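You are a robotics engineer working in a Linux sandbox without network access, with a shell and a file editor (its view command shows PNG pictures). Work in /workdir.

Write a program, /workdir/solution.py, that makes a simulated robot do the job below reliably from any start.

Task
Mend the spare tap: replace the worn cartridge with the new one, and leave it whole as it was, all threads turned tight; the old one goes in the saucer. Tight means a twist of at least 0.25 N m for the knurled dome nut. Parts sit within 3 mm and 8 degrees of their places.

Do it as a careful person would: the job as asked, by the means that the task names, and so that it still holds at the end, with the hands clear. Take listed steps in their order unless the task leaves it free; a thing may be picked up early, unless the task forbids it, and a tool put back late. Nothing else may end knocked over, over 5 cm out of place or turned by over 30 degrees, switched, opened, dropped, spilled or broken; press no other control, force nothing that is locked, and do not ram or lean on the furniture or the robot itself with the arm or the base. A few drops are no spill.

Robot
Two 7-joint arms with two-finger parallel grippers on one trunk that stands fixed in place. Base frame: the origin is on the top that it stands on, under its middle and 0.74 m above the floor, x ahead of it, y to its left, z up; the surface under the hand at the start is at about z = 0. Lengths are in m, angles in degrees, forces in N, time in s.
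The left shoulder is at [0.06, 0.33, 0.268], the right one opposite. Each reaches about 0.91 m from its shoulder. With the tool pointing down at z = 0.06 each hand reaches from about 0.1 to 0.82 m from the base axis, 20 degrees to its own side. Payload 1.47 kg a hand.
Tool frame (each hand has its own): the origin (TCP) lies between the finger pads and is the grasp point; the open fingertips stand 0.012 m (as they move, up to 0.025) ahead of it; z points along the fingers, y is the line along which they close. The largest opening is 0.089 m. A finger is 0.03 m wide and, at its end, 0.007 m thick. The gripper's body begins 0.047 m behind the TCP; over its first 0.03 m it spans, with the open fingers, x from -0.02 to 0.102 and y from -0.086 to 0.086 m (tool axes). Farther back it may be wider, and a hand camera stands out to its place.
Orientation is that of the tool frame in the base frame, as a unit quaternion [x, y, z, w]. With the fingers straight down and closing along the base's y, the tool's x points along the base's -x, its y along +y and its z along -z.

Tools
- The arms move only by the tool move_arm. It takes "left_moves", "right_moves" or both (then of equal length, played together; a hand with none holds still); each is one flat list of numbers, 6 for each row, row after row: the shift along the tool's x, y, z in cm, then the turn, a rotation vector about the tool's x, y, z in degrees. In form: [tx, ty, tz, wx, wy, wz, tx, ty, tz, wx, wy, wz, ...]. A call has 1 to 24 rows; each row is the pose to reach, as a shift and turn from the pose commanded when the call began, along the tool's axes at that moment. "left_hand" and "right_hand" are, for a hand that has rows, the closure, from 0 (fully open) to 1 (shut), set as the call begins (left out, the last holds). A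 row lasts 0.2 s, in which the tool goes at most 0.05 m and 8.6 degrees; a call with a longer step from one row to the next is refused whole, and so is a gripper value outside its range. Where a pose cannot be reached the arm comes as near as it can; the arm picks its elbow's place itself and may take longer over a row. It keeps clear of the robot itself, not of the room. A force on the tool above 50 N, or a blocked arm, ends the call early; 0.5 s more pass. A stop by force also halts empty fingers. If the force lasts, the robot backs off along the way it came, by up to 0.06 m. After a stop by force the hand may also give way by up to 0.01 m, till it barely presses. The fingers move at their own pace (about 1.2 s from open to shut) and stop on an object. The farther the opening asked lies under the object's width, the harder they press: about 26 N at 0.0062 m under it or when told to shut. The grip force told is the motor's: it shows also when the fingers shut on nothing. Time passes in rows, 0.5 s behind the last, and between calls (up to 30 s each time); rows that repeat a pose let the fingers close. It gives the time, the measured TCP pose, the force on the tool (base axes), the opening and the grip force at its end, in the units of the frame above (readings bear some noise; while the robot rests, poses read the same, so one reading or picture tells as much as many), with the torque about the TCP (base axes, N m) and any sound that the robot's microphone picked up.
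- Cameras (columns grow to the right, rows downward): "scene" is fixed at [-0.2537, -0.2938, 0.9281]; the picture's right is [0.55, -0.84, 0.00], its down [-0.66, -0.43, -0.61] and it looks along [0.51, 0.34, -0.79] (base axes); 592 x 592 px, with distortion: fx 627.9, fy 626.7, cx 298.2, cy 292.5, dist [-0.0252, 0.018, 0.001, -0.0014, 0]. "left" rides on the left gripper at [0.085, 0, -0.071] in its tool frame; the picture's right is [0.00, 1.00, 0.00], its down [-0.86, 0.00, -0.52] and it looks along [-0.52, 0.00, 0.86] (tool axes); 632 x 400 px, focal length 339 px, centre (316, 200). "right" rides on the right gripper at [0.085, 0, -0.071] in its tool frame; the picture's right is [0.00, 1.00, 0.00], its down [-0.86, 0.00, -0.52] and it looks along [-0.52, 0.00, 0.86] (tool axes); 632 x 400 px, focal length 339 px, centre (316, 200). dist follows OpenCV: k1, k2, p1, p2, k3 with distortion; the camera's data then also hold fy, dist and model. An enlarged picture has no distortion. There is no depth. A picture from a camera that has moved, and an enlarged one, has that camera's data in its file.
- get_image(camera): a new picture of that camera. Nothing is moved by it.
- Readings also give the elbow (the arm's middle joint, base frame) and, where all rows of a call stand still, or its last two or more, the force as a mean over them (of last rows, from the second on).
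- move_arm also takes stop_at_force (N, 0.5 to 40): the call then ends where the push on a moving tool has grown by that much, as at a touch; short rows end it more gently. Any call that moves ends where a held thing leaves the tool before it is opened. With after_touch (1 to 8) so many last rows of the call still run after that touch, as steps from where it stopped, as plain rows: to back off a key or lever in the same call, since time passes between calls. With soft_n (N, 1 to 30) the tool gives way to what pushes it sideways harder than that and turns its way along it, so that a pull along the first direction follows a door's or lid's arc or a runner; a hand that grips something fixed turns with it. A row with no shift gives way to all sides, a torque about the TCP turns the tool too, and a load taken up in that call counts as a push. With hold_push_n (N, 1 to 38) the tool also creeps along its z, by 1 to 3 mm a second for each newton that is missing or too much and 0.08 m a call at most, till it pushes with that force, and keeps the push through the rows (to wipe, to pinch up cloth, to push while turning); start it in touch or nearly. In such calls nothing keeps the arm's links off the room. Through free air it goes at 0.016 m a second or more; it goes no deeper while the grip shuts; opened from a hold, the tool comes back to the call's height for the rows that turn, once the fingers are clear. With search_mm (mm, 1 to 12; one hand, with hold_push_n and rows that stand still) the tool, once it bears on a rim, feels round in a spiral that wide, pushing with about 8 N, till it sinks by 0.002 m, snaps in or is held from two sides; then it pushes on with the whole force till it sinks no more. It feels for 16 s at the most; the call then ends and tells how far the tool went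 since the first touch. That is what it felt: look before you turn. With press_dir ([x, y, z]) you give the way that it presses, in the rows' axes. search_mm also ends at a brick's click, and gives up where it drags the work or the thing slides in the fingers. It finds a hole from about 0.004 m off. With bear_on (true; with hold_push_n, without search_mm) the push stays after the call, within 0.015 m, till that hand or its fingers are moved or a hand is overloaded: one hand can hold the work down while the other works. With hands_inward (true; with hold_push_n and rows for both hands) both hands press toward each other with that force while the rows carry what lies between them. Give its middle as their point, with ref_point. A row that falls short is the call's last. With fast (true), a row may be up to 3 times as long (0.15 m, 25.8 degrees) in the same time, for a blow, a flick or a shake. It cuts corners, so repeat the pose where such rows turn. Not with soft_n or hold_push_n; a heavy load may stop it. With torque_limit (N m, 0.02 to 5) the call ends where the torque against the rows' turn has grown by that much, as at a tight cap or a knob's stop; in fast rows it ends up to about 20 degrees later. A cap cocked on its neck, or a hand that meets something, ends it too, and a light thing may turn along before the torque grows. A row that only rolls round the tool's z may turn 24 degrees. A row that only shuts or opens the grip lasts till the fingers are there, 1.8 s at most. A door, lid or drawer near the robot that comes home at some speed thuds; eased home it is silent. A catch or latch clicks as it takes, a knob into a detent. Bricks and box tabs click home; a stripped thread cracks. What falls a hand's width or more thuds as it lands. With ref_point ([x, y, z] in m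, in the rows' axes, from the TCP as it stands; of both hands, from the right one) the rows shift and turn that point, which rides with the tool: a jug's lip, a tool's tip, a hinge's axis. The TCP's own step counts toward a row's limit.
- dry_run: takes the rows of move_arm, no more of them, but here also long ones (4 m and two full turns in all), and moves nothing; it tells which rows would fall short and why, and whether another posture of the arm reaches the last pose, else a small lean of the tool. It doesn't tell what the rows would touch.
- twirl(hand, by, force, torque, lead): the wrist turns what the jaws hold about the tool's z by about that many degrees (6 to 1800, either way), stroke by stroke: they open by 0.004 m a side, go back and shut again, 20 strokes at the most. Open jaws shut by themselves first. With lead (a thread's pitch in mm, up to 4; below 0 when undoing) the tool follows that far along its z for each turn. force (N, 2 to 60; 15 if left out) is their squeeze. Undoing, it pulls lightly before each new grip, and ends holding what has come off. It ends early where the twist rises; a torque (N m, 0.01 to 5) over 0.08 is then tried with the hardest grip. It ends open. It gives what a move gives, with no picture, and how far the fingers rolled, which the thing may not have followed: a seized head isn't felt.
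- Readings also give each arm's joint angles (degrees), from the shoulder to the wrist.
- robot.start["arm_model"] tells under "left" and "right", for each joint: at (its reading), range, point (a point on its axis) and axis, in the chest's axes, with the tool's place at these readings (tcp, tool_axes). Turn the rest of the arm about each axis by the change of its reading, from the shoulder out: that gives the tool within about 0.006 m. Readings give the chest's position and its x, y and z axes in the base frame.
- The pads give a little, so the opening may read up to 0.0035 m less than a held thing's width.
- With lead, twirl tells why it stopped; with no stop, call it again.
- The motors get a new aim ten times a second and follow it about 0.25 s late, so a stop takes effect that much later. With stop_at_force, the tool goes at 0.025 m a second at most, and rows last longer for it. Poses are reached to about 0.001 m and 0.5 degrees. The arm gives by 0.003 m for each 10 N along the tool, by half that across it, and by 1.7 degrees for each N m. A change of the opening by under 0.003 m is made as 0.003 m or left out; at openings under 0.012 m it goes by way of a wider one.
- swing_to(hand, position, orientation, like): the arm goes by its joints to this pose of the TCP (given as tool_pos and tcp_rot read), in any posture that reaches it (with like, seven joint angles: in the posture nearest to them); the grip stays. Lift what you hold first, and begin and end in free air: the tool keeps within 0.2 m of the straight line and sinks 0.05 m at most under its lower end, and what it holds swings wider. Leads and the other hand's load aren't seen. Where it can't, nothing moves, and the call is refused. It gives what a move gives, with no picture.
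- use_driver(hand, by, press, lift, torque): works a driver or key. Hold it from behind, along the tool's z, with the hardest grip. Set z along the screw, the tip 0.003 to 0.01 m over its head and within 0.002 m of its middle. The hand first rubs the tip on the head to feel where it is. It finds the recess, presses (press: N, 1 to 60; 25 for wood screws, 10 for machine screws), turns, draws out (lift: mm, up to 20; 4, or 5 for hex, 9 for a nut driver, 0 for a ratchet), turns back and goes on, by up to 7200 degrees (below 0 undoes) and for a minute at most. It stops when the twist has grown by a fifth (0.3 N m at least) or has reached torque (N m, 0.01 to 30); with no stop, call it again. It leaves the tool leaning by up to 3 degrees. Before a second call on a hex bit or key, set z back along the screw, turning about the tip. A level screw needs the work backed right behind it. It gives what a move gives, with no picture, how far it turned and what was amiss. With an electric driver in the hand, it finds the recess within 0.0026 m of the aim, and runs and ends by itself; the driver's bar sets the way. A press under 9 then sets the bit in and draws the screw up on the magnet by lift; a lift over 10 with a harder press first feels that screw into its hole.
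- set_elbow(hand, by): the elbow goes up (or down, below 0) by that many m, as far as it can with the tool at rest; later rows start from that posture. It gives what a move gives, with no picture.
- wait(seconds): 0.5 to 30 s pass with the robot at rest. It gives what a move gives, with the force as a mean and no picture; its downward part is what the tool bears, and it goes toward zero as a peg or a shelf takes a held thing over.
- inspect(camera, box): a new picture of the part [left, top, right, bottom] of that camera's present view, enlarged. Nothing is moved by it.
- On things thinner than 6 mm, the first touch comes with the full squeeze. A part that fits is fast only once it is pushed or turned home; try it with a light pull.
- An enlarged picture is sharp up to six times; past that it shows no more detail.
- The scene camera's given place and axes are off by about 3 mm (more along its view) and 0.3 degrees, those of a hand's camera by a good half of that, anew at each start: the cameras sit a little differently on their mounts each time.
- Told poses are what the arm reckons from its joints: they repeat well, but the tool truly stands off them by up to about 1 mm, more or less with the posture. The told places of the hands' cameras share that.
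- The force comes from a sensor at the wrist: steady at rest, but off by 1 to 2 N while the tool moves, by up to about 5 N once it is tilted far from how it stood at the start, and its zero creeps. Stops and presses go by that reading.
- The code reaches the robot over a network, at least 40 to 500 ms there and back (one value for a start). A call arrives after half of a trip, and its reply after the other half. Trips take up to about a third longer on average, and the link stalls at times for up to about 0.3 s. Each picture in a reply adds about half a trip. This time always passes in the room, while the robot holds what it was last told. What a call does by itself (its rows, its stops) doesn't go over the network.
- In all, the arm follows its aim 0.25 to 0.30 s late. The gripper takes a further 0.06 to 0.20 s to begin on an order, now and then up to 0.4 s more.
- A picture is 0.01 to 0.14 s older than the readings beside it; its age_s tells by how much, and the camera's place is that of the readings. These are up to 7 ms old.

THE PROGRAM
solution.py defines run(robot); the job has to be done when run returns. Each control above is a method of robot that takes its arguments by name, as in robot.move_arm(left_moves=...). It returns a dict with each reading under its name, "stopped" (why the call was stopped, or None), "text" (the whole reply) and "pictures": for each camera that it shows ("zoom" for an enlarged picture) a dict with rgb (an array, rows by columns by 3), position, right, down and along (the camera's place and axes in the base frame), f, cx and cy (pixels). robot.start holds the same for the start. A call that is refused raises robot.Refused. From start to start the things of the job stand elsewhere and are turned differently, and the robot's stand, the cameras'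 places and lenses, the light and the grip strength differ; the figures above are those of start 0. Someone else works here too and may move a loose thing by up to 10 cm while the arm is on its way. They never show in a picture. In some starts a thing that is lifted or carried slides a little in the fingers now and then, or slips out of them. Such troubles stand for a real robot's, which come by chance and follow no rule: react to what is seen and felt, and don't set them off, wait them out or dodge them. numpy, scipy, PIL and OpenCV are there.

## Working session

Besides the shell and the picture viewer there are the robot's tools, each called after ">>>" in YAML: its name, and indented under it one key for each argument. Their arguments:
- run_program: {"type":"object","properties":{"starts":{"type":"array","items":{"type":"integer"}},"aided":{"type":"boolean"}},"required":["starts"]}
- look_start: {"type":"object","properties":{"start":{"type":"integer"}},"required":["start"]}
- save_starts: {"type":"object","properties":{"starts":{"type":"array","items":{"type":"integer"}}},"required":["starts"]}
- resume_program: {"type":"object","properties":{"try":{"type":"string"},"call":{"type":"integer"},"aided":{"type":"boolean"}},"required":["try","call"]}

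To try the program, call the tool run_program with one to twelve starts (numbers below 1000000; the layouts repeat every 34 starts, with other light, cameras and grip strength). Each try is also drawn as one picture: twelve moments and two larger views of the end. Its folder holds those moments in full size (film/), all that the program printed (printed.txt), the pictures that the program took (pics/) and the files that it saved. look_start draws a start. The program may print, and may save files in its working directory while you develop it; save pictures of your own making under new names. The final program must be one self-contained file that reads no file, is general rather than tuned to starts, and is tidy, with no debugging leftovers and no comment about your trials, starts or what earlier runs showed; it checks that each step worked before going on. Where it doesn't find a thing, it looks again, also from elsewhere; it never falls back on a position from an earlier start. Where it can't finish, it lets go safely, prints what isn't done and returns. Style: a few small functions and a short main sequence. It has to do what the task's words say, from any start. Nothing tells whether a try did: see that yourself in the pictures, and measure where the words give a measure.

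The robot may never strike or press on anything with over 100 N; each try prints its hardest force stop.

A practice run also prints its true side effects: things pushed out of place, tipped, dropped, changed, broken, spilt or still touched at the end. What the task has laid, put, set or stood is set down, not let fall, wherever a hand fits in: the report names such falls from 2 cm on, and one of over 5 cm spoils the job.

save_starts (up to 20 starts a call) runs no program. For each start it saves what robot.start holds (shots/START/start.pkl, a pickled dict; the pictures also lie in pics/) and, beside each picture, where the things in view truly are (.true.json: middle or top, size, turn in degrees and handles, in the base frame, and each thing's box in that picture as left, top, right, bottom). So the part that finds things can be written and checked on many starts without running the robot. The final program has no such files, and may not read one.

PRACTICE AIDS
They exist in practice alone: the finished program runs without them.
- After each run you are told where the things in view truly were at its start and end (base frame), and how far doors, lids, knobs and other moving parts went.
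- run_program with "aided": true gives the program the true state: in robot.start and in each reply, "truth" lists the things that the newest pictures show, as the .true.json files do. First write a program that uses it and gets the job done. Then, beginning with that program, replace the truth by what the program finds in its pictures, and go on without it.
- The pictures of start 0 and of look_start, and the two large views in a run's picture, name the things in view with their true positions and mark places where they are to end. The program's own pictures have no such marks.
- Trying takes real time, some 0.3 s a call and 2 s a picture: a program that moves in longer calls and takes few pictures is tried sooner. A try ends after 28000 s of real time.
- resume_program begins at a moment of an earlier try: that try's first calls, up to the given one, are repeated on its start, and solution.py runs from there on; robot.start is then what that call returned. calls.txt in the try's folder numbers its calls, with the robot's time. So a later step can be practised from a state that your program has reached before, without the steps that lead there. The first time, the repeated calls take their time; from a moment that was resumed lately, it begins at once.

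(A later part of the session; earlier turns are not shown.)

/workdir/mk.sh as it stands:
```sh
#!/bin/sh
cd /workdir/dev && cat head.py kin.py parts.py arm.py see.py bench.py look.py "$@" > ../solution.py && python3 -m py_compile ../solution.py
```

```bash
cd /workdir/dev && cat see.py bench.py look.py
```

```text
# ---------------------------------------------------------------- seeing

class Picture:
    """A picture with its camera, and its colours as logs of their ratio to the bench top's."""

    def __init__(self, data, mount, bare=None, wood=None):
        self.told = frame(data["position"], np.c_[data["right"], data["down"], data["along"]])
        self.pose = self.told @ mount
        self.lens = np.array([[data["f"], 0, data["cx"]], [0, data.get("fy", data["f"]), data["cy"]], [0, 0, 1]])
        rgb = cv2.GaussianBlur(np.asarray(data["rgb"], np.float32), (0, 0), 0.9)
        if "dist" in data:
            rgb = cv2.undistort(rgb, self.lens, np.array(data["dist"]))
        self.size = np.array(rgb.shape[1::-1])
        self.wood = wood
        if bare is not None:
            colours = self.sample(rgb, bare)
            colours = colours[colours[:, 2] < 0.88 * colours[:, 0]]
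            self.wood = np.median(colours, 0) if len(colours) > 30 or wood is None else wood
        r, g, b = np.log((rgb + 3) / (self.wood + 3)).transpose(2, 0, 1)
        red, blue, light = r - g, b - g, (r + g + b) / 3
        warm, violet = (blue - red < 0.15) & (light > -1), blue + 0.5 * red
        self.masks = {"red": red > 0.3, "dark": (light < -0.45) & (blue - red > 0.12) | (light < -1.1),
                      "blue": (violet > 0.38) & (red < -0.05), "teal": (violet < 0.38) & (blue > 0.3) & (red < -0.22)}
        self.masks.update(pale=~np.any(list(self.masks.values()), 0), warm=warm, wood=warm & (abs(red + 0.5 * blue) < 0.065))
        self.redness, self.slopes = r - b, np.gradient(np.log(rgb + 6), axis=(0, 1))

    def project(self, points, pose=None):
        local = apply(inv(self.pose if pose is None else pose), points) @ self.lens.T
        return local[..., :2] / np.maximum(local[..., 2:], 1e-3)

    def onto(self, pixel, height):
        """Where the pixel's ray meets the level plane at that height."""
        ray = self.pose[:3, :3] @ inv(self.lens) @ np.r_[pixel, 1]
        return self.pose[:3, 3] + ray * (height - self.pose[2, 3]) / min(ray[2], -1e-3)

    def scale(self, point):
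        """Pixels to the metre there."""
        return self.lens[0, 0] / max(apply(inv(self.pose), point)[2], 0.05)

    def sample(self, image, points):
        """The image's values at the points; zero for those out of view."""
        pixels = self.project(points).round().astype(int).clip(-1, self.size) + 1
        return np.pad(image, [(1, 1), (1, 1), (0, 0)][:image.ndim])[pixels[..., 1], pixels[..., 0]]

    def shows(self, points):
        return (abs(self.project(points) - self.size / 2) < self.size / 2 - 1).all(-1)

    def blobs(self, mask):
        """The pixels (column, row) of each patch of the mask."""
        patches = ndimage.value_indices(ndimage.label(mask)[0], ignore_value=0).values()
        return [np.c_[columns, rows] for rows, columns in patches if len(rows) > 8]

    def edge_map(self, blur, point):
        """For each pixel a vector: its length (up to 1) tells how clearly an edge runs there, half its angle which way."""
        dy, dx = self.slopes
        terms = np.dstack([(dy * dy - dx * dx).sum(2), (-2 * dx * dy).sum(2), (dx * dx + dy * dy).sum(2)])
        terms = cv2.GaussianBlur(terms, (0, 0), np.clip(blur * self.scale(point), 0.8, 12))
        return terms[..., :2] / (terms[..., 2:] + 4 * np.median(terms[..., 2]) + 1e-6)


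def visible(edges, pose, eye):
    """The pieces of a shape's creases and outline that face the eye."""
    facing = np.einsum("nkj,nj->kn", edges[:, 2:], apply(inv(pose), eye) - edges[:, 0]) > 0
    return edges[(facing[0] != facing[1]) | facing[0] & (np.einsum("nj,nj->n", edges[:, 2], edges[:, 3]) < 0.7)]


def agreement(maps, part, pose, moves):
    """How well the part's edges fit the views' edge maps, from -1 to 1, after each small move (shift, turn about its middle)."""
    scores, length, middle = 0, 0, apply(pose, (0, 0, part.middle))
    for view, edge_map in maps:
        edges = visible(part.edges, pose, view.pose[:3, 3])
        points = apply(pose, edges[:, 0])
        run = (view.project(points + edges[:, 1] @ pose[:3, :3].T) - view.project(points)) @ (1, 1j) / view.scale(middle)
        wanted = abs(run) * np.exp(2j * np.angle(run))
        axes = np.eye(3)[:, None] + 0 * points
        terms = np.vstack([[points - view.pose[:3, 3]], axes, np.cross(axes, points - middle)]) @ view.pose[:3, :3] @ view.lens.T
        u, v, w = np.insert(moves, 0, 1, 1).astype(np.float32) @ terms.transpose(2, 0, 1).astype(np.float32, order="C")
        seen = cv2.remap(edge_map, u / w, v / w, cv2.INTER_LINEAR)
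        scores += seen.reshape(len(moves), -1) @ wanted.astype(np.complex64).view(np.float32)
        length += abs(run).sum()
    return scores / length


def refine(maps, part, pose, spread):
    """Improve the pose by trying small moves and narrowing in on the best ones."""
    spread = np.diag(spread)
    for _ in range(12):
        moves = RANDOM.normal(size=(200, 6)) @ spread
        best = moves[np.argsort(-agreement(maps, part, pose, moves))[:20]]
        move, middle = best.mean(0), apply(pose, (0, 0, part.middle))
        pose = frame(middle + move[:3], Rot.from_rotvec(move[3:]).as_matrix()) @ frame(-middle) @ pose
        spread = np.linalg.qr(np.vstack([0.7 * spread, 0.17 * (best - 0.6 * move)]), "r")
    return pose


def rating(maps, part, pose):
    """The agreement of the edges, lowered where the colour within them is wrong."""
    inside = apply(pose, 0.7 * part.edges[:, 0] + (0, 0, 0.3 * part.middle))
    right = np.concatenate([view.sample(view.masks[part.colour], inside[view.shows(inside)]) for view, _ in maps])
    return agreement(maps, part, pose, np.zeros((1, 6)))[0] * min(1, 2.5 * right.sum() / (len(right) + 1))


def locate(views, name, points, attitudes, level=True):
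    """Ratings and poses, best first, of the part set on one of the points in one of the attitudes; `level` keeps its tilt."""
    part, found, picks = PARTS[name], [], []
    reach = 0.7 * np.median(norm(part.edges[:, 0, :2], axis=1))
    coloured = [view.sample(ndimage.distance_transform_edt(~view.masks[part.colour]) < reach * view.scale(points.mean(0)),
                            points + (0, 0, part.middle)) for view in views]
    points = points[np.any(coloured, 0)]
    if not len(points):
        return [(0, None)]
    rough, fine = ([(view, view.edge_map(blur, points.mean(0))) for view in views] for blur in (0.0013, 0.0004))
    tiles = np.unique((points[:, :2] - points[:, :2].min(0)) // 0.1, axis=0, return_inverse=True)[1].ravel()
    for tile in (points[tiles == k] for k in range(tiles.max() + 1)):
        moves = np.c_[tile - tile.mean(0), 0 * tile]
        for attitude in attitudes:
            pose = part.set_on(tile.mean(0), attitude)
            scores = agreement(rough, part, pose, moves)
            found.append((scores.max(), frame(moves[scores.argmax(), :3]) @ pose))
    for _, pose in sorted(found, key=lambda pair: -pair[0]):
        if len(picks) < 8 and all(pose[:3, 2] @ other[:3, 2] < 0.85 or norm(pose[:3, 3] - other[:3, 3]) > 0.015 for other in picks):
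            picks.append(pose)
    spread = np.array([0.002, 0.002, 0, 0, 0, 0.06] if level else [0.002, 0.002, 0.003, 0.15, 0.15, 0.06])
    picks = [refine(fine, part, refine(rough, part, pose, spread), spread / 3) for pose in picks]
    return sorted(((rating(fine, part, pose), pose) for pose in picks), key=lambda pair: -pair[0])


def patch(point, half, heights=(0,)):
    """Points in a square round the point, raised by each of the heights."""
    steps = np.arange(-half, half + 0.001, 0.003 if half < 0.1 else 0.004)
    return point + np.stack(np.meshgrid(steps, steps, heights), -1).reshape(-1, 3)


def find_dots(view, height):
    """The handle's pose by its red and blue dots, which lie at that height, and their pixels."""
    span = int(0.006 * view.scale(view.onto(view.size / 2, height))) | 1
    disc, dots = cv2.getStructuringElement(cv2.MORPH_ELLIPSE, (span, span)), []
    for sign in (1, -1):
        peaks = cv2.morphologyEx(sign * view.redness, cv2.MORPH_TOPHAT, disc)
        dots.append([])
        for pixels in view.blobs(peaks > 0.2):
            weights = peaks[pixels[:, 1], pixels[:, 0]]
            pixels = pixels[weights > 0.5 * np.percentile(weights, 90)]
            point = view.onto(pixels.mean(0), height)
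            if 0.0022 < 4 * np.sqrt(np.linalg.eigvalsh(np.cov(pixels.T, bias=True))[1]) / view.scale(point) < 0.0052:
                dots[-1].append((weights.mean(), pixels.mean(0), point))
    pairs = [(min(red[0], blue[0]), red, blue) for red in dots[0] for blue in dots[1]
             if abs(norm(red[2] - blue[2]) - 2 * DOTS[0, 1]) < 0.0012]
    if not pairs:
        return None, None
    _, red, blue = max(pairs, key=lambda pair: pair[0])
    (x, y, _), (dx, dy, _) = (red[2] + blue[2]) / 2, red[2] - blue[2]
    return standing(x, y, height - DOTS[0, 2], np.degrees(np.arctan2(-dx, dy))), np.array([red[1], blue[1]])


def find_lug(views, pose):
    """The pose of an upright cartridge turned so that its x points along the lug, if a view shows that."""
    yaws, found = np.arange(-180, 180, 2), []
    ring = apply(pose, LUG[0] * np.c_[np.cos(np.radians(yaws)), np.sin(np.radians(yaws)), 0 * yaws] + (0, 0, LUG[1]))
    for view in views:
        scale = view.scale(pose[:3, 3])
        for pixels in view.blobs(view.masks["red"]):
            off, area = norm(view.project(ring) - pixels.mean(0), axis=1) / scale, len(pixels) / scale ** 2
            if off.min() < 0.004 and 3e-6 < area < 1e-4:
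                found.append((area, yaws[off.argmin()]))
    return pose @ turn("z", max(found)[1]) if found else None


# ---------------------------------------------------------------- the bench

CELL = 0.01
CELLS = np.stack(np.meshgrid(np.arange(-0.3, 0.7, CELL), np.arange(-0.7, 0.8, CELL), [0.0], indexing="ij"), -1)[:, :, 0]
AREA = patch(np.array([0.2, 0.05, 0]), 0.55)
AREA = AREA[abs(AREA[:, 0] - 0.2) < 0.3]  # where the things of the job may stand


def at_cells(grid, points):
    """The map's values under the points."""
    index = np.rint((points[..., :2] - CELLS[0, 0, :2]) / CELL).astype(int).clip(0, np.array(grid.shape) - 1)
    return grid[index[..., 0], index[..., 1]]


def distance_to(cells):
    return ndimage.distance_transform_edt(~cells) * CELL


class Bench:
    """The link to the robot, and what is known of the things round it."""

    def __init__(self, robot):
        self.robot, self.state = robot, dict(robot.start)
        self.arms = [Arm(self, side) for side in ("right", "left")]
        self.tries = 0  # how often the present step has failed
        self.main = None  # the arm that works at the tap
        self.places = {}  # the pose of each part that is not in a hand
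        self.lost = {}  # for each part that has to be looked for, the point where it was last
        self.wanted = None  # the part that a hand is reaching for
        self.mounts = {camera: np.eye(4) for camera in ("scene", "left", "right")}  # corrections to the cameras' poses
        self.woods = {}  # the bench top's colour in each camera
        self.bare = np.zeros(CELLS.shape[:2], bool)  # where the top was seen bare
        self.low = self.bare.copy()  # where the top or the floor was seen
        self.open = np.zeros(CELLS.shape[:2])  # distance to anything that may be tall

    def call(self, control, **arguments):
        try:
            reply = getattr(self.robot, control)(**arguments)
        except self.robot.Refused as refusal:
            raise Blocked(f"{control} was refused: {refusal}")
        self.state.update(reply)
        return reply

    def picture(self, camera):
        data = self.call("get_image", camera=camera)["pictures"][camera]
        ahead = (abs(CELLS[..., 0] - 0.17) < 0.12) & (abs(CELLS[..., 1]) < 0.3)
        view = Picture(data, self.mounts[camera], CELLS[self.bare | ahead], self.woods.get(camera))
        self.woods[camera] = view.wood
        return view

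    def map_from(self, view):
        for seen, colour in ((self.bare, "wood"), (self.low, "warm")):
            seen |= view.sample(ndimage.binary_opening(view.masks[colour], np.ones((5, 5))), CELLS)
        self.chart()

    def zoom(self, camera, view, point, radius):
        """An enlarged picture of the surroundings of a point in the camera's present view."""
        half = np.clip(radius * view.scale(point), 33, view.size.min() / 2 - 1)
        middle = np.clip(view.project(point), half, view.size - half - 1)
        box = np.r_[middle - half, middle + half].round().astype(int).tolist()
        return Picture(self.call("inspect", camera=camera, box=box)["pictures"]["zoom"], self.mounts[camera], wood=view.wood)

    def lose(self, name):
        self.lost[name] = PARTS[name].foot(self.places.pop(name))
        return Trouble(f"the {name} is not where it should be")

    def things(self, without=None):
        balls = [carried(place, PARTS[name].balls) for name, place in self.places.items() if name != without]
        return np.vstack([(9, 9, 9, 0), *balls])

    def beside(self, balls):
        """How far each cell of the map lies from the balls, seen from above."""
        return (cdist(CELLS[..., :2].reshape(-1, 2), balls[:, :2]) - balls[:, 3]).min(1).reshape(self.bare.shape)

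    def chart(self):
        """Whatever hides a wide patch of the top, and is not known, may be tall."""
        known = self.beside(np.vstack([self.things(), MAST[MAST[:, 2] < 0.12]] + [arm.chain.column for arm in self.arms])) < 0.04
        self.open = distance_to(ndimage.binary_opening(~(self.low | known), np.ones((5, 5))))

    def room(self, centres, radii, over=None):
        """Least gap from each set of balls to the bench and what stands on it."""
        things, x, z = self.things(), centres[..., 0], centres[..., 2]
        free = [np.maximum(at_cells(self.open, centres), z - TALL), x + 0.26, 0.58 - x, z]
        if over is not None:
            free[-1] = z + (radii < 0.02)
            things = self.things(self.wanted)
            things = things[(norm(things[:, :2] - over[:2], axis=1) > 0.035) | (over[2] < 0.11)]
        return np.minimum((np.min(free, 0) - radii).min(1), gaps(centres, radii, things))

    def resting(self, points):
        """Those of the points where a part may have come to rest, set on the top or on the tap's bracket."""
        on_bracket = (abs(apply(inv(self.places["tap"]), points)[:, :2]) < (0.07, 0.044)).all(1)
        points = np.c_[points[:, :2], 0.045 * on_bracket]
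        things = self.things()
        return points[(gaps(points[:, None] + (0, 0, 0.02), 0, things) > 0) & (at_cells(distance_to(self.low), points) < 0.06)]

    def free_spots(self, arms):
        """Points of the bare top with room round them that the arms reach with ease, and their merit, best first."""
        edge = distance_to(ndimage.binary_opening(~self.bare, np.ones((2, 2))))
        clear = np.minimum(self.beside(np.vstack([self.things(), MAST])), self.open)
        merit = np.minimum(edge, 0.08) + np.minimum(clear, 0.12) - 0.1 * norm(CELLS - self.places["tap"][:3, 3], axis=2)
        merit += 0.3 * np.minimum(CELLS[..., 0], 0.15)
        for arm in arms:
            merit -= 0.5 * np.maximum(0, abs(norm(CELLS - arm.chain.column[0, :3], axis=2) - 0.37) - 0.1)
        merit[(edge < 0.04) | (clear < 0.06)] = -9
        while merit.max() > -9:
            spot = CELLS[np.unravel_index(merit.argmax(), merit.shape)]
            yield spot, merit.max()
            merit[norm(CELLS - spot, axis=2) < 0.04] = -9


# ---------------------------------------------------------------- looking round

def seat_of(bench, name):
    return bench.places["tap"] @ PARTS[name].seat


def set_tap(bench, handle):
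    bench.places["tap"] = handle @ inv(HANDLE.seat)
    for name in ("handle", "nut", "worn cartridge"):
        bench.places[name] = seat_of(bench, name)


def best_arm(bench, cost):
    """The arm that does a thing most easily, the one at the tap by choice; the other one is parked."""
    arm, other = sorted(bench.arms, key=lambda arm: min(cost(arm), 99) + 10 * (arm is not bench.main))
    if norm(other.pose[:3, 3] - other.chain.poses(PARKED[None])[0, :3, 3]) > 0.02:
        other.travel(PARKED)
    return arm


def measure(bench, camera, view, name, place):
    """The part's pose by an enlarged picture, if the view shows it about there and lying the same way."""
    part = PARTS[name]
    for half in (0.012, 0.12):
        rough = locate([view], name, patch(part.foot(place), half), [place])[0][1]
        if rough is None:
            continue
        close = bench.zoom(camera, view, apply(rough, (0, 0, part.middle)), abs(part.edges[:, 0, :2]).max() + 0.025)
        score, pose = locate([close], name, patch(part.foot(rough), 0.006), [rough])[0]
        if score < 0.42:
            continue
        if name == "handle" or abs(pose[2, 2]) < 0.99:
            return pose
        pose = frame(pose[:3, 3], place[:3, :3])
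        if name != "new cartridge":
            return pose
        lug = find_lug([close], pose)
        return lug if lug is not None else pose if norm(pose[:2, 3] - place[:2, 3]) < 0.005 else None
    return None


def spot_tap(bench, views):
    """The tap's pose by its bracket and the dots on its handle."""
    for _, pose in locate(list(views.values()), "tap", AREA, PARTS["tap"].rests)[:3]:
        for camera in views if pose is not None else ():
            dots = apply(pose @ HANDLE.seat, DOTS).mean(0)
            handle = find_dots(bench.zoom(camera, views[camera], dots, 0.03), dots[2])[0]
            if handle is not None:
                return handle @ inv(HANDLE.seat)
    return None


def survey(bench):
    """Map the bench and find the tap, the saucer and the new cartridge, from further places if need be."""
    wanted = ("tap", "saucer", "new cartridge")
    for x, y in ((0.2, 0.18), (0.27, 0.42), (0.12, 0.12)):
        for arm in sorted(bench.arms, key=lambda arm: abs(arm.pose[1, 3])):
            arm.jaws(0.015)
            with suppress(Trouble):
                arm.approach([standing(x, y if arm.side == "left" else -y, 0.52, 180) @ DOWN @ inv(CAMERA)], 0.015, rise=0)
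        views = {camera: bench.picture(camera) for camera in ("left", "right", "scene")}
        for view in views.values():
            bench.map_from(view)
        for name in set(wanted) - set(bench.places):
            score, pose = (1, spot_tap(bench, views)) if name == "tap" else locate(list(views.values()), name, AREA, [UPRIGHT])[0]
            if pose is not None and score > 0.33:
                bench.places[name] = pose
        if len(bench.places) == len(wanted):
            set_tap(bench, seat_of(bench, "handle"))
            return bench.chart()
    raise Trouble("not found: " + ", ".join(set(wanted) - set(bench.places)))


def calibrate(arm):
    """Look at the handle's dots with the wrist rolled several ways: this tells how the camera sits, and where the tap is."""
    bench, handle = arm.bench, arm.bench.places["handle"]
    arm.jaws(0.065)
    bench.wanted = "handle"
    arm.approach([handle @ grip for grip in HANDLE.grips], 0.065)
    arm.at_tap, hover, sights = arm.q, arm.aim, []
    for roll in (*np.linspace(*arm.free_roll(0.065), 3), None):
        if roll is None:
            arm.swing(arm.at_tap, hover)
            arm.move(up(-0.055) @ hover, stop_at_force=8)
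        else:
            arm.swing(arm.rolled(arm.at_tap, roll), hover @ turn("z", roll))
        close = bench.zoom(arm.side, bench.picture(arm.side), apply(handle, DOTS).mean(0), 0.015)
        pixels = find_dots(close, apply(handle, DOTS)[0, 2])[1]
        if pixels is not None:
            sights.append((close, pixels))
    arm.move(hover)
    if len(sights) < 2:
        raise Trouble("the handle's dots were not seen")

    def poses(v):
        return frame(v[:3], Rot.from_rotvec(v[3:6]).as_matrix()), handle @ standing(*v[6:])

    def errors(v):
        mount, place = poses(v)
        off = [(view.project(apply(place, DOTS), view.told @ mount) - pixels) / view.scale(place[:3, 3]) for view, pixels in sights]
        return np.r_[np.ravel(off) / 0.0001, v / [0.002, 0.002, 0.002, 0.003, 0.003, 0.003, 1, 1, 0.0007, 99]]

    bench.mounts[arm.side], handle = poses(least_squares(errors, np.zeros(10), x_scale="jac").x)
    set_tap(bench, handle)


def look_round(bench, point, distance, radius=None):
    """Views of a point from three sides, enlarged to that radius if one is given."""
    sides = [[standing(*point, yaw + off) @ DOWN @ turn("y", -lean) @ up(-distance - back) @ inv(CAMERA)
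              for off in (-35, 0, 35) for lean, back in ((31, 0), (31, 0.1), (15, 0.05))] for yaw in (60, 180, 300)]
    arm = best_arm(bench, lambda arm: sum(min(arm.postures(goals, WIDE, 0, 6, alone=True)[1].min(), 25) for goals in sides))
    arm.jaws(WIDE)
    views = []
    for goals in sides:
        with suppress(Blocked):
            arm.approach(goals, WIDE, rise=0)
            view = bench.picture(arm.side)
            views.append(bench.zoom(arm.side, view, point, radius) if radius else view)
    return views


def likely_points(bench, name):
    """Where a lost part may be: where it was last, then wherever something looks like it from afar."""
    last, tap = bench.lost[name], bench.places["tap"][:3, 3]
    yield last
    for middle in (last * (1, 1, 0), tap + (0, 0.25, 0), tap - (0, 0.25, 0)):
        views = look_round(bench, np.r_[np.clip(middle[0], 0.12, 0.3), middle[1:]], 0.5) + [bench.picture("scene")]
        points = bench.resting(patch(middle, 0.3))
        seen = []
        for score, pose in locate(views, name, points, PARTS[name].rests):
            if score > 0.2 and len(seen) < 3 and all(norm(pose[:3, 3] - other) > 0.05 for other in seen):
                seen.append(pose[:3, 3])
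                yield PARTS[name].foot(pose)
        yield tap + (0, 0, 0.2)


def examine(bench, name, point):
    """The part's pose if it lies near the point, on the bench or on top of the tap, and how sure that is."""
    part, tap = PARTS[name], bench.places["tap"][:3, 3]
    if point[2] > 0.08 and norm(point[:2] - tap[:2]) < 0.06 and part.seat is not None:
        views = look_round(bench, tap + (0, 0, 0.14), 0.25, 0.06 + 0.03 * (name == "handle"))
        tilts = range(15, 50 if name == "handle" else 180, 15)
        attitudes = [UPRIGHT, DOWN] + [pose for tilt in tilts for pose in spun(turn("y", tilt), int(16 / np.sin(np.radians(tilt))))]
        if name == "handle":
            attitudes = [pose @ turn("z", yaw) for pose in attitudes[::2] for yaw in range(0, 360, 12)]
        points = patch(tap, 0.021, part.seat[2, 3] + np.arange(-0.004, 0.045, 0.007))
    else:
        views = look_round(bench, point * (1, 1, 0) + (0, 0, 0.02), 0.31, 0.09)
        points, attitudes = bench.resting(patch(point, 0.065)), part.rests
    score, pose = locate(views, name, points, attitudes, level=False)[0] if len(views) > 1 else (0, None)
    if score < 0.42:
        return 0, None
    if tilt_of(pose) > 8:
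        return score, pose if name == "handle" else pose @ turn("z", np.degrees(np.arctan2(pose[2, 1], pose[2, 0])))
    pose = standing(*pose[:2, 3], pose[2, 3] * (pose[2, 3] > 0.008), yaw_of(pose))
    if name not in ("handle", "saucer") and norm(pose[:3, 3] - seat_of(bench, name)[:3, 3]) < 0.007:
        return score, seat_of(bench, name)
    lug = find_lug(views, pose) if name == "new cartridge" else None
    return score, pose if lug is None else lug


def search(bench, name):
    """Find a lost part: take a clear sight of it at once, a doubtful one only when a few more places show none better."""
    best = 0, None
    for count, point in enumerate(likely_points(bench, name)):
        best = max(best, examine(bench, name, point), key=lambda found: found[0])
        if best[0] > 0.58 or best[0] and count >= 3:
            break
    if best[1] is None:
        raise Trouble(f"the {name} is nowhere to be seen")
    bench.places[name] = best[1]
    del bench.lost[name]
```

```bash
cd /workdir/dev && cat job.py aid.py drop.py; cat ../lg.sh
```

```text
# ---------------------------------------------------------------- handling

def on_tap(place):
    return place[2, 3] > 0.085


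def effort(arm, grips, width, places):
    """For each grip, the cost of the best posture at one of the places."""
    goals = [place @ grip for grip in grips for place in places]
    return arm.postures(goals, width + PLAY, seeds=12, alone=True)[1].reshape(len(grips), -1).min(1)


def hand_height(pose, opening):
    balls = carried(pose, hand_balls(opening))
    return (balls[:, 2] - balls[:, 3]).min()


def ways_down(name, grip, width):
    """Attitudes in which a part so held can be set down with the hand clear, and their cost; the most upright come first."""
    part, ways = PARTS[name], []
    for axis, lean in [("y", lean) for lean in range(-35, 80, 5)] + [("x", lean) for lean in range(-60, 70, 10)]:
        pose = part.set_on(np.zeros(3), DOWN @ turn(axis, lean) @ inv(grip))
        if hand_height(pose @ grip, width) > 0 and apply(pose, (0, 0, part.middle))[2] < 0.04:
            ways.append((tilt_of(pose) + 0.4 * abs(lean), pose))
    return sorted(ways, key=lambda way: way[0])


def rough_grips(name, place):
    """Grips on a part however it lies, with the jaws closing about level; and its width between them."""
    slopes = [abs((place @ hold)[2, 1]) + 0.2 * (width < 0.01) for width, hold in PARTS[name].holds]
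    chosen = [hold for hold, slope in zip(PARTS[name].holds, slopes) if slope < min(slopes) + 0.15]
    width, grips = chosen[0][0], []
    for hold in (hold for size, hold in chosen if size == width):
        down = np.degrees(np.arctan2(*-(place @ hold)[2, [0, 2]]))
        for lean in range(-30, 70, 15):
            depths = [hold @ turn("y", down + lean) @ up(-depth) for depth in (0.008, 0.012, 0.016)]
            floor = min(PARTS[name].foot(place)[2], 0.126 if on_tap(place) else 1)
            grips += [grip for grip in depths if hand_height(place @ grip, width) > floor + 0.001][:1]
    return grips, width


def grip_costs(arm, name, rough, targets=None):
    """The grips on the part, their width, and what each costs here and at one of the targets, or in standing the part up."""
    part, place = PARTS[name], arm.bench.places[name]
    grips, width = rough_grips(name, place) if rough else (part.grips, part.width)
    if not grips:
        raise Blocked(f"there is no grip on the {name}")
    arm.bench.wanted = name
    costs = effort(arm, grips, width, [place])
    if targets:
        costs += np.minimum(effort(arm, grips, width, targets), 50)
    elif rough:
        costs += [0.3 * min([200] + [cost for cost, _ in ways_down(name, grip, width)]) for grip in grips]
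    return grips, width, costs + rough * RANDOM.uniform(0, 3, len(grips))


def take_hold(arm, name, rough=False, targets=None):
    """Hover over the part, see where it is now, and shut the jaws on it."""
    bench = arm.bench
    for _ in range(5):
        place = planned = bench.places[name]
        grips, width, costs = grip_costs(arm, name, rough, targets)
        grips = [grip for grip, cost in zip(grips, costs) if cost <= costs.min() + 1.5]
        arm.jaws(width + PLAY)
        grip = grips[arm.approach([place @ grip for grip in grips], width + PLAY, like=arm.at_tap if on_tap(place) else None)]
        if not on_tap(place):
            place = measure(bench, arm.side, bench.picture(arm.side), name, place)
            if place is None:
                raise bench.lose(name)
            bench.places[name] = place
        shift, spin = step_between(planned, place)
        if norm(shift) < 0.012 and norm(spin) < 15:
            break
    else:
        raise Trouble(f"the {name} was never found twice in one place")
    goal = place @ grip
    arm.move(goal @ up(-0.05), stop_at_force=12 if rough else None)
    if arm.move(goal, stop_at_force=8)["stopped"] and norm(arm.pose[:3, 3] - goal[:3, 3]) > 0.005 * rough:
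        raise bench.lose(name)
    arm.jaws(0)
    arm.holds, arm.grip, arm.width = name, inv(bench.places.pop(name)) @ arm.pose, width
    check_hold(arm)


def release(arm):
    """Note that the part has left the hand, about where the hand is; its name."""
    name, arm.holds = arm.holds, None
    arm.bench.places[name] = arm.pose @ inv(arm.grip)
    return name


def check_hold(arm):
    if abs(arm["opening"] - arm.width) > 0.0035:
        raise arm.bench.lose(release(arm))


def lift(arm):
    """Draw the part up, straight and slowly at first."""
    start = arm.pose
    stopped = arm.move(up(0.033) @ start, step=0.004, stop_at_force=20)["stopped"]
    check_hold(arm)
    if stopped:
        name = arm.holds
        let_go(arm, start @ inv(arm.grip))
        raise Trouble(f"the {name} does not come up")
    arm.move(up(0.03) @ start @ up(0.03 - RISE))
    check_hold(arm)


def carry_over(arm, places, like=None):
    """Bring the held part over one of the places, and return that one."""
    try:
        return places[arm.approach([place @ arm.grip for place in places], arm.width + PLAY, like=like)]
    finally:
        check_hold(arm)


def feel_down(arm, place, start):
    """Lower the held part toward the place till it touches; how far above the place it then is."""
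    goal = place @ arm.grip
    touched = (arm.move(up(start) @ goal, stop_at_force=6)["stopped"]
               or arm.move(up(-0.008) @ goal, step=0.0015, stop_at_force=3)["stopped"])
    check_hold(arm)
    return arm.pose[2, 3] - goal[2, 3] if touched else -np.inf


def let_go(arm, place):
    arm.bench.places[release(arm)] = place
    arm.jaws(arm.width + PLAY)
    arm.move(arm.pose @ up(-RISE))


def set_down(arm, place):
    """Lower the part that hovers over the place, and let go if it meets the surface there."""
    if not -0.02 < feel_down(arm, place, 0.008) < 0.025:
        arm.move(place @ arm.grip @ up(-RISE))
        return False
    let_go(arm, place)
    return True


def put_aside(arm):
    """Set the held part on a free spot of the bench, as upright as the grip allows."""
    bench, name = arm.bench, arm.holds
    spots = list(islice(bench.free_spots({arm, bench.main}), 12))
    for _, attitude in ways_down(name, arm.grip, arm.width)[:20:2]:
        choices = [([frame(spot) @ turn("z", yaw) @ attitude for yaw in range(0, 360, 30)], merit) for spot, merit in spots]
        costs = [effort(arm, [arm.grip], arm.width, places)[0] - 40 * merit for places, merit in choices]
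        for k in np.argsort(costs)[:min(3, np.isfinite(costs).sum())]:
            with suppress(Blocked):
                if set_down(arm, carry_over(arm, choices[k][0])):
                    if tilt_of(attitude) > 3:
                        bench.lose(name)
                        search(bench, name)
                    else:
                        bench.places[name] = standing(*bench.places[name][:2, 3], 0, yaw_of(bench.places[name]))
                    return
    raise Trouble(f"there is no free spot for the {name}")


def move_aside(bench, name):
    """Take the part, however it lies and with whichever arm, to a free spot."""
    arm = best_arm(bench, lambda arm: grip_costs(arm, name, True)[2].min())
    take_hold(arm, name, rough=True)
    lift(arm)
    put_aside(arm)


def fetch(arm, name, targets=None):
    """Take the part up by its proper grip; if it has fallen over or stands awkwardly, stand it on a free spot first."""
    for _ in range(5):
        if tilt_of(arm.bench.places[name]) < 1:
            with suppress(Blocked):
                take_hold(best_arm(arm.bench, lambda arm: 0), name, targets=targets)
                return lift(arm)
        move_aside(arm.bench, name)
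    raise Trouble(f"the {name} cannot be stood up")


def insert(arm, mouth, within):
    """Lower the held part into its seat and let go; where it catches on the mouth, feel round for the way in."""
    seat = carry_over(arm, [seat_of(arm.bench, arm.holds)], arm.at_tap)
    height = feel_down(arm, seat, mouth + 0.012)
    if height > within:
        arm.rows([[0.0] * 6] * 3, hold_push_n=10, search_mm=4, press_dir=(-arm.pose[2, :3]).tolist())
        height = arm.pose[2, 3] - (seat @ arm.grip)[2, 3]
    if not -0.004 < height < within:
        lift(arm)
        raise Trouble(f"the {arm.holds} does not go in")
    let_go(arm, seat)


def press_on(arm, top, force):
    """Press with shut fingers on what stands on the tap; how far above `top` they met it, and whether it snapped."""
    goal = standing(*arm.bench.places["tap"][:2, 3], top + 0.025, yaw_of(arm.aim)) @ DOWN
    arm.jaws(0)
    arm.move(up(0.03) @ goal)
    arm.move(up(-0.004) @ goal, step=0.002, stop_at_force=4)
    met = arm.pose[2, 3] - goal[2, 3]
    reply = arm.rows([[0.0] * 6] * 8, hold_push_n=force)
    arm.move(up(0.06) @ goal)
    return met, "snap" in reply["text"]


def feel_axis(arm):
    """Jaws that are shut on the nut draw the tool onto the tap's axis, along the line on which they close."""
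    tap, across = arm.bench.places["tap"], arm.pose[:2, 1]
    tap[:2, 3] += 0.5 * across * (across @ (arm.pose[:2, 3] - tap[:2, 3]))


def wind_back(arm, way, height):
    """Open, roll back, and shut on the nut again at that height; how far the hand can then roll that way."""
    opening = arm.width + 0.014
    arm.jaws(opening)
    low, high = arm.free_roll(opening)
    arm.roll(high if way < 0 else low)
    arm.settle(standing(*arm.bench.places["tap"][:2, 3], height, yaw_of(arm.aim)) @ DOWN)
    arm.jaws(0)
    check_hold(arm)
    feel_axis(arm)
    return way * (high - low)


def comes_off(arm):
    """Try the nut with a light pull."""
    start, before = arm.aim, arm["wrist_force"][2]
    arm.move(up(0.004) @ start, step=0.002)
    if arm["wrist_force"][2] > before - 5:
        return True
    arm.move(start)
    return False


def unscrew(arm, turns):
    """Undo the gripped nut by at least so many turns and till it comes off, and lift it."""
    height, done = arm.aim[2, 3], 0
    while done < turns or not comes_off(arm):
        if done > 8:
            raise Trouble("the nut does not come undone")
        stroke = wind_back(arm, -1, height + PITCH * done)
        arm.roll(stroke, sink=PITCH * stroke / 360)
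        feel_axis(arm)
        done -= stroke / 360
    lift(arm)


def screw_down(arm, height):
    """Turn the gripped nut down till it resists; the number of turns."""
    done = 0
    while done < 8:
        stroke = wind_back(arm, 1, height + PITCH * max(0, 3 - done))
        before = arm.q[6]
        stopped = arm.roll(stroke, hold_push_n=4, torque_limit=0.2)["stopped"]
        done += abs(arm.q[6] - before) / (2 * np.pi)
        if stopped:
            return done
    raise Trouble("the nut does not take on the thread")


# ---------------------------------------------------------------- the steps

def find_the_things(bench):
    bench.places.clear()
    survey(bench)

    def cost(arm):
        nut, new = (grip_costs(arm, name, False)[2].min() for name in ("nut", "new cartridge"))
        return 2 * nut + min(new, 15) + min(effort(arm, CARTRIDGE.grips, 0.01, spun(bench.places["saucer"], 90)).min(), 6)

    bench.main = None
    bench.main = best_arm(bench, cost)
    calibrate(bench.main)


def take_off_the_handle(bench):
    if on_tap(bench.places["handle"]):
        fetch(bench.main, "handle")
        put_aside(bench.main)


def take_off_the_nut(bench):
    if tilt_of(bench.places["nut"]) > 1 and on_tap(bench.places["nut"]):
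        move_aside(bench, "nut")
    elif on_tap(bench.places["nut"]):
        take_hold(best_arm(bench, lambda arm: 0), "nut")
        unscrew(bench.main, 2.5 * (bench.tries == 0))
        put_aside(bench.main)


def put_the_worn_cartridge_in_the_saucer(bench):
    name = "worn cartridge"
    rough = norm(bench.places[name][:3, 3] - seat_of(bench, name)[:3, 3]) > 0.007
    if rough and on_tap(bench.places[name]) and tilt_of(bench.places[name]) > 1:
        move_aside(bench, name)

    def in_saucer(attitude):
        return [CARTRIDGE.set_on(bench.places["saucer"][:3, 3] + (0, 0, 0.004), pose) for pose in spun(attitude)]

    attitude = bench.places[name]
    arm = best_arm(bench, lambda arm: grip_costs(arm, name, rough, in_saucer(attitude))[2].min())
    take_hold(arm, name, rough, in_saucer(attitude))
    lift(arm)
    for _ in range(4):
        planned, place = bench.places["saucer"], carry_over(arm, in_saucer(attitude))
        seen = measure(bench, arm.side, bench.picture(arm.side), "saucer", planned)
        if seen is None:
            raise bench.lose("saucer")
        bench.places["saucer"] = seen
        if norm(seen[:2, 3] - planned[:2, 3]) < 0.012 and set_down(arm, place):
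            return
    raise Trouble("the worn cartridge could not be set in the saucer")


def fit_the_new_cartridge(bench):
    arm, name = bench.main, "new cartridge"
    if not bench.tries:
        bench.lose(name)
        search(bench, name)
    fetch(arm, name, [seat_of(bench, name)])
    insert(arm, 0.029, 0.009)
    met = press_on(arm, 0.162, 8)[0]
    note('   top', met)
    if not -0.0035 < met < 0.002:
        raise bench.lose(name)


def screw_the_nut_on_tight(bench):
    arm, seat = bench.main, seat_of(bench, "nut")
    if norm(bench.places["nut"][:3, 3] - seat[:3, 3]) < 0.007:
        take_hold(best_arm(bench, lambda arm: 0), "nut")
        unscrew(arm, 0)
    else:
        fetch(arm, "nut")
    seat = carry_over(arm, spun(seat), arm.at_tap)
    if not 0 < feel_down(arm, seat, 0.035) < 0.016:
        raise Trouble("the nut does not sit on the thread")
    turns = screw_down(arm, (seat @ arm.grip)[2, 3])
    note('   turns', turns)
    if turns < 2.2:
        unscrew(arm, turns)
        raise Trouble("the nut stuck early")
    for _ in range(10):
        if arm["torque"][2] > 0.36:
            return let_go(arm, seat)
        arm.roll(2.5, step=1)
    raise Trouble("the nut does not come tight")


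def press_the_handle_on(bench):
    arm = bench.main
    fetch(arm, "handle", [seat_of(bench, "handle")])
    insert(arm, 0.018, 0.011)
    top = press_on(arm, 0.171, 26)
    note('   top', top)
    if not top[1] and not press_on(arm, 0.171, 34)[1]:
        raise bench.lose("handle")


def clear_hands(bench):
    """Leave both hands empty and in free air."""
    for arm in bench.arms:
        if arm.holds:
            lift(arm)
            put_aside(arm)
        elif arm.pose[2, 3] < 0.22:
            arm.jaws(max(arm["opening"] + 0.012, 0.03))
            arm.move(arm.pose @ up(-0.06), stop_at_force=15)


def attempt(step, bench):
    """Do the step; after any trouble clear the hands, find what is lost, and try again."""
    for bench.tries in range(7):
        try:
            if bench.tries:
                clear_hands(bench)
            for name in list(bench.lost):
                search(bench, name)
            step(bench)
            return True
        except Trouble as trouble:
            print(f"{step.__name__}: {trouble}")
    return False


def run(robot):
    bench = Bench(robot)
    steps = [find_the_things, take_off_the_handle, take_off_the_nut, put_the_worn_cartridge_in_the_saucer,
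             fit_the_new_cartridge, screw_the_nut_on_tight, press_the_handle_on]
    while steps and attempt(steps[0], bench):
        steps.pop(0)
    with suppress(Trouble):
        clear_hands(bench)
    print("Not done: " + ", ".join(step.__name__.replace("_", " ") for step in steps) if steps else "The tap is mended.")
# ---- dev only
import pickle, time, traceback
np.set_printoptions(precision=4, suppress=True, linewidth=200)
LOG, TEXT = [], []
TRUE_NAMES = {"handle": "tap handle", "nut": "knurled dome nut", "saucer": "scrap tray"}
def note(*a):
    TEXT.append(' '.join(str(x) for x in a))
_call = Bench.call
def logged_call(self, control, **kw):
    t = time.process_time()
    try:
        r = _call(self, control, **kw)
    except Blocked as e:
        LOG.append(dict(control=control, kw=kw, refused=str(e))); note(len(LOG), control, 'REFUSED', e); raise
    e = {k: v for k, v in self.state.items() if k not in ('pictures', 'arm_model')}
    e['pics'] = {c: {k: v for k, v in p.items() if k != 'rgb'} for c, p in (r.get('pictures') or {}).items()}
    e.update(control=control, kw=kw, places={k: v.copy() for k, v in self.places.items()}, tag=TAG[0],
             holds={a.side: (a.holds, a.grip) for a in self.arms}, mounts={k: v.copy() for k, v in self.mounts.items()})
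    LOG.append(e)
    SEEN.update({t['name']: t for t in r.get('truth') or []})
    side = kw.get('hand') or ('left' if 'left_moves' in kw else 'right' if 'right_moves' in kw else None)
    extra = ' | '.join(l for l in r['text'].split('\n') if l and not l.startswith(('left_', 'right_', 'chest', 'time', 'left joints', 'right joints', 'stopped in')))
    if side and control != 'dry_run':
        a = [a for a in self.arms if a.side == side][0]
        opts = {k: v for k, v in kw.items() if not k.endswith('moves') and k not in ('hand', 'position', 'orientation', 'like')}
        note(len(LOG), '%.1f' % r['time_s'], control, side[0], opts or '', 'p', a['tool_pos'], 'yaw %.1f' % yaw_of(a.pose), 'F', a['wrist_force'], 'Tz', a['torque'][2], 'o', a['opening'], 'g', a['grip_force'],
             'q', a['joint angles'].round().astype(int), ('STOP ' + str(r['stopped'])[:90]) if r['stopped'] else '', extra[:300])
    else:
        note(len(LOG), control, kw.get('camera', ''), TAG[0], extra[:260] if control == 'dry_run' else '')
    return r
Bench.call = logged_call
TAG = ['']
_route = Arm.route
def logged_route(self, goal):
    t = time.process_time()
    try:
        way = _route(self, goal)
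    except Blocked:
        note('  route FAILED', self.side, np.degrees(self.q).round(), np.degrees(goal).round(), self.room(np.array([self.q, goal]), self.hand()).round(3).tolist(), '%.1f s' % (time.process_time() - t)); raise
    note('  route', self.side, len(way), 'legs; room', self.room(np.array([self.q, goal]), self.hand()).round(3).tolist(), '%.1f s' % (time.process_time() - t))
    return way
Arm.route = logged_route
def true_place(bench, name):
    for t in bench.state.get('truth') or []:
        if t['name'] == TRUE_NAMES.get(name, name) or t['name'] == name:
            return place_of(name, t)
def place_of(name, t):
    if name == 'saucer':
        c = t.get('top') or t['centre']; return standing(c[0], c[1], 0, 0)
    yaw = t['yaw'] + (180 if name == 'handle' else -90 if 'cartridge' in name else 0)
    off = 0.035 if name == 'handle' else 0.0015 if 'cartridge' in name else 0
    return standing(t['centre'][0], t['centre'][1], t['foot_top_z'][0], yaw) @ frame((-off, 0, 0))
def tagged(fn):
    def inner(*a, **k):
        old = TAG[0]; TAG[0] = fn.__name__ + ':' + next((x for x in a[1:] if isinstance(x, str) and x in PARTS), '')
        note('##', TAG[0])
        try: return fn(*a, **k)
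        except Trouble as e: note('## trouble', e); raise
        finally: TAG[0] = old
    inner.__name__ = fn.__name__
    return inner
for _n in 'survey calibrate take_hold lift carry_over put_aside insert move_aside fetch unscrew screw_down press_on search examine clear_hands find_the_things take_off_the_handle take_off_the_nut put_the_worn_cartridge_in_the_saucer fit_the_new_cartridge screw_the_nut_on_tight press_the_handle_on'.split():
    if _n in globals(): globals()[_n] = tagged(globals()[_n])
SEEN = {}
CENTRE = {'nut': (0, 0, .0145), 'handle': (.035, 0, .021), 'worn cartridge': (0, 0, .0325), 'new cartridge': (0.0015, 0, .0325), 'saucer': (0, 0, .012)}
def compare(name, pose):
    t = SEEN.get(TRUE_NAMES.get(name, name))
    if pose is None: return 'None true %s' % (t and (t.get('centre') or t.get('top'), t.get('tilt')),)
    out = '%s tilt %.0f yaw %.0f' % (pose[:3, 3].round(3), tilt_of(pose), yaw_of(pose))
    if t: out += ' err %s true tilt %s yaw %.0f' % (((apply(pose, CENTRE[name]) - (t.get('centre') or t['top'])) * 1000).round(1), t.get('tilt'), (yaw_of(place_of(name, t))))
    return out
_measure = measure
def measure(bench, camera, view, name, place):
    pose = _measure(bench, camera, view, name, place); note('   measured', name, compare(name, pose)); return pose
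_examine = examine
def examine(bench, name, point):
    t = time.process_time(); s, pose = _examine(bench, name, point); note('   examined', name, point.round(2), '%.2f' % s, compare(name, pose), '%.0f s' % (time.process_time() - t)); return s, pose
_locate = locate
def locate(views, name, *a, **k):
    r = _locate(views, name, *a, **k); note('     locate', name, len(views), ' '.join('%.2f@%.2f,%.2f/%.0f' % (s, p[0, 3], p[1, 3], tilt_of(p)) for s, p in r[:4] if p is not None)); return r
_set_tap = set_tap
def set_tap(bench, handle):
    _set_tap(bench, handle); note('   tap', bench.places['tap'][:3, 3], round(yaw_of(handle), 2), {k: v[:3, 3] * 1000 for k, v in bench.mounts.items()})
_spots = Bench.free_spots
def logged_spots(self, arms):
    spots = [s for _, s in zip(range(12), _spots(self, arms))]
    im = np.zeros(self.bare.shape + (3,), np.uint8); im[self.low] = (90, 60, 40); im[self.bare] = (120, 200, 220); im[self.open == 0] = (0, 0, 120)
    im[self.beside(np.vstack([self.things(), MAST] + [a.chain.column for a in self.arms])) < 0] = (255, 255, 255)
    im = cv2.resize(im, None, fx=4, fy=4, interpolation=cv2.INTER_NEAREST)
    for k, (p, m) in enumerate(spots):
        cv2.putText(im, str(k), (int((p[1] + 0.7) * 400) - 3, int((p[0] + 0.3) * 400) + 6), 0, 0.4, (255, 0, 0), 1)
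    cv2.imwrite('map_%03d.png' % len(LOG), im); note('   spots', [(p[:2].round(2).tolist(), round(float(m), 3)) for p, m in spots])
    return iter(spots)
Bench.free_spots = logged_spots
_run = run
def run(robot):
    LOG.clear(); TEXT.clear(); t = time.process_time()
    try:
        _run(robot)
    except Exception:
        note(traceback.format_exc()); print(traceback.format_exc()[-200:])
    pickle.dump(dict(log=LOG, start={k: v for k, v in robot.start.items() if k != 'pictures'}), open('log.pkl', 'wb'))
    open('log.txt', 'w').write('\n'.join(TEXT))
    print('calls', len(LOG), 'sim', [e for e in LOG if 'time_s' in e][-1]['time_s'] if LOG else 0, 'cpu %.0f' % (time.process_time() - t))
def run(robot):
    rng = np.random.default_rng(int(abs(robot.start['left_tool_pos'][2]) * 1e6 + robot.start['pictures']['scene']['f'] * 100))
    bench = Bench(robot)
    survey(bench)
    arm = choose_arm(bench)
    make_way(arm)
    tap = bench.places['tap']
    refs = []
    for dy in (-0.13, 0.13):
        with suppress(Blocked):
            arm.jaws(0.015)
            look_down(arm, 0.17, tap[1, 3] + dy)
            refs.append((arm.q, arm.aim))
            TAG[0] = 'ref'; bench.picture(arm.side); bench.picture('scene')
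    calibrate(arm)
    def fall(name):
        here = arm.pose
        mode = rng.random()
        if mode > 0.25:
            spots = [s for _, (s, m) in zip(range(4), bench.free_spots([arm]))]
            spot = spots[rng.integers(len(spots))] if here[2, 3] > 0.2 else tap[:3, 3]
            f = rng.uniform(0.3, 1)
            goal = here.copy(); goal[:2, 3] += f * (spot[:2] - here[:2, 3]); goal[2, 3] = rng.uniform(0.2, 0.26) if f < 0.7 or here[2, 3] < 0.2 else rng.uniform(0.13, 0.2)
            with suppress(Trouble):
                arm.approach([goal @ turn('z', a) for a in (0, 45, -45, 90, -90, 180)], 0.07, rise=0)
            d = (spot[:2] - here[:2, 3]); d = d / norm(d) * rng.uniform(0, 0.04)
        else:
            d = rng.normal(0, 0.004, 2)
        arm.holds = None
        shift = arm.aim[:3, :3].T @ np.r_[d, 0]
        arm.rows([np.r_[100 * shift * k / 3, 0, 0, 0] for k in (1, 2, 3)], **{arm.side + '_hand': 0.0})
        note('DROP', name, 'from', arm.pose[:3, 3])
        bench.call('wait', seconds=2)
        got = None
        def truth():
            return next((t for t in bench.state.get('truth') or [] if t['name'] == TRUE_NAMES.get(name, name)), None)
        TAG[0] = 'here ' + name; bench.picture(arm.side); got = truth()
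        arm.move(up(0.04) @ arm.aim)
        arm.jaws(0.015)
        for q, pose in refs:
            arm.travel(q, pose)
            TAG[0] = 'after ' + name; bench.picture(arm.side); got = truth() or got; bench.picture('scene'); got = truth() or got
        note('FELL', name, got); print('FELL', name, got and (got['centre'], got['tilt'], got['yaw']))
        if got is None or got['centre'][2] < -0.01: return
        c = np.array(got['centre']) + rng.normal(0, 0.006, 3)
        arm.jaws(WIDE)
        with suppress(Trouble):
            arm.approach([p @ DOWN for p in turned(frame(c + (0, 0, 0.12)))], WIDE, rise=0)
            q, hover = arm.q, arm.aim
            for roll in np.linspace(*arm.free_roll(WIDE), 3):
                arm.swing(arm.rolled(q, roll), hover @ turn('z', roll))
                TAG[0] = 'close ' + name
                bench.zoom(arm.side, bench.picture(arm.side), c, 0.07)
        bench.places['x' + name] = frame(np.array(got['centre']) - (0, 0, 0.012)); PARTS['x' + name] = PARTS['nut']
        if norm(np.array(got['centre'][:2]) - tap[:2, 3]) < 0.05 and got['centre'][2] > 0.1: raise RuntimeError('on tap')
    order = rng.random()
    for name in ('handle', 'nut', 'worn cartridge', 'new cartridge'):
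        try:
            if name == 'nut':
                global put_aside
                keep = put_aside; put_aside = lambda arm: None
                try: take_off_nut(arm)
                finally: put_aside = keep
            else:
                take_hold(arm, name); lift(arm)
        except Lost as e:
            note('slipped', name); arm.holds = None
        fall(name)
_run = run
def run(robot):
    LOG.clear(); TEXT.clear()
    try: _run(robot)
    except Exception: note(traceback.format_exc()); print(traceback.format_exc()[-100:])
    pickle.dump(dict(log=LOG, start={k: v for k, v in robot.start.items() if k != 'pictures'}), open('log.pkl', 'wb'))
    open('log.txt', 'w').write('\n'.join(TEXT))
#!/bin/sh
# usage: lg.sh run from to
sed -n "${2:-1},${3:-9999}p" runs/$1/log.txt | grep -v -e dry_run -e get_image -e ' inspect ' | sed -e 's/move_arm //; s/np.float64//g; s/array//g; s/stopped in row/row/; s/(left hand)//; s/(right hand)//; s/the force on the tool changed by as much as was asked.*//; s/  */ /g; s/stop_at_force/saf/; s/[lr][a-z]*_hand.: \([01].[0-9]\{1,2\}\)[0-9]*/h \1/' | cut -c1-${4:-200}
```

```bash
cd /workdir && ./mk.sh job.py aid.py && echo ok
```

```text
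ok
```

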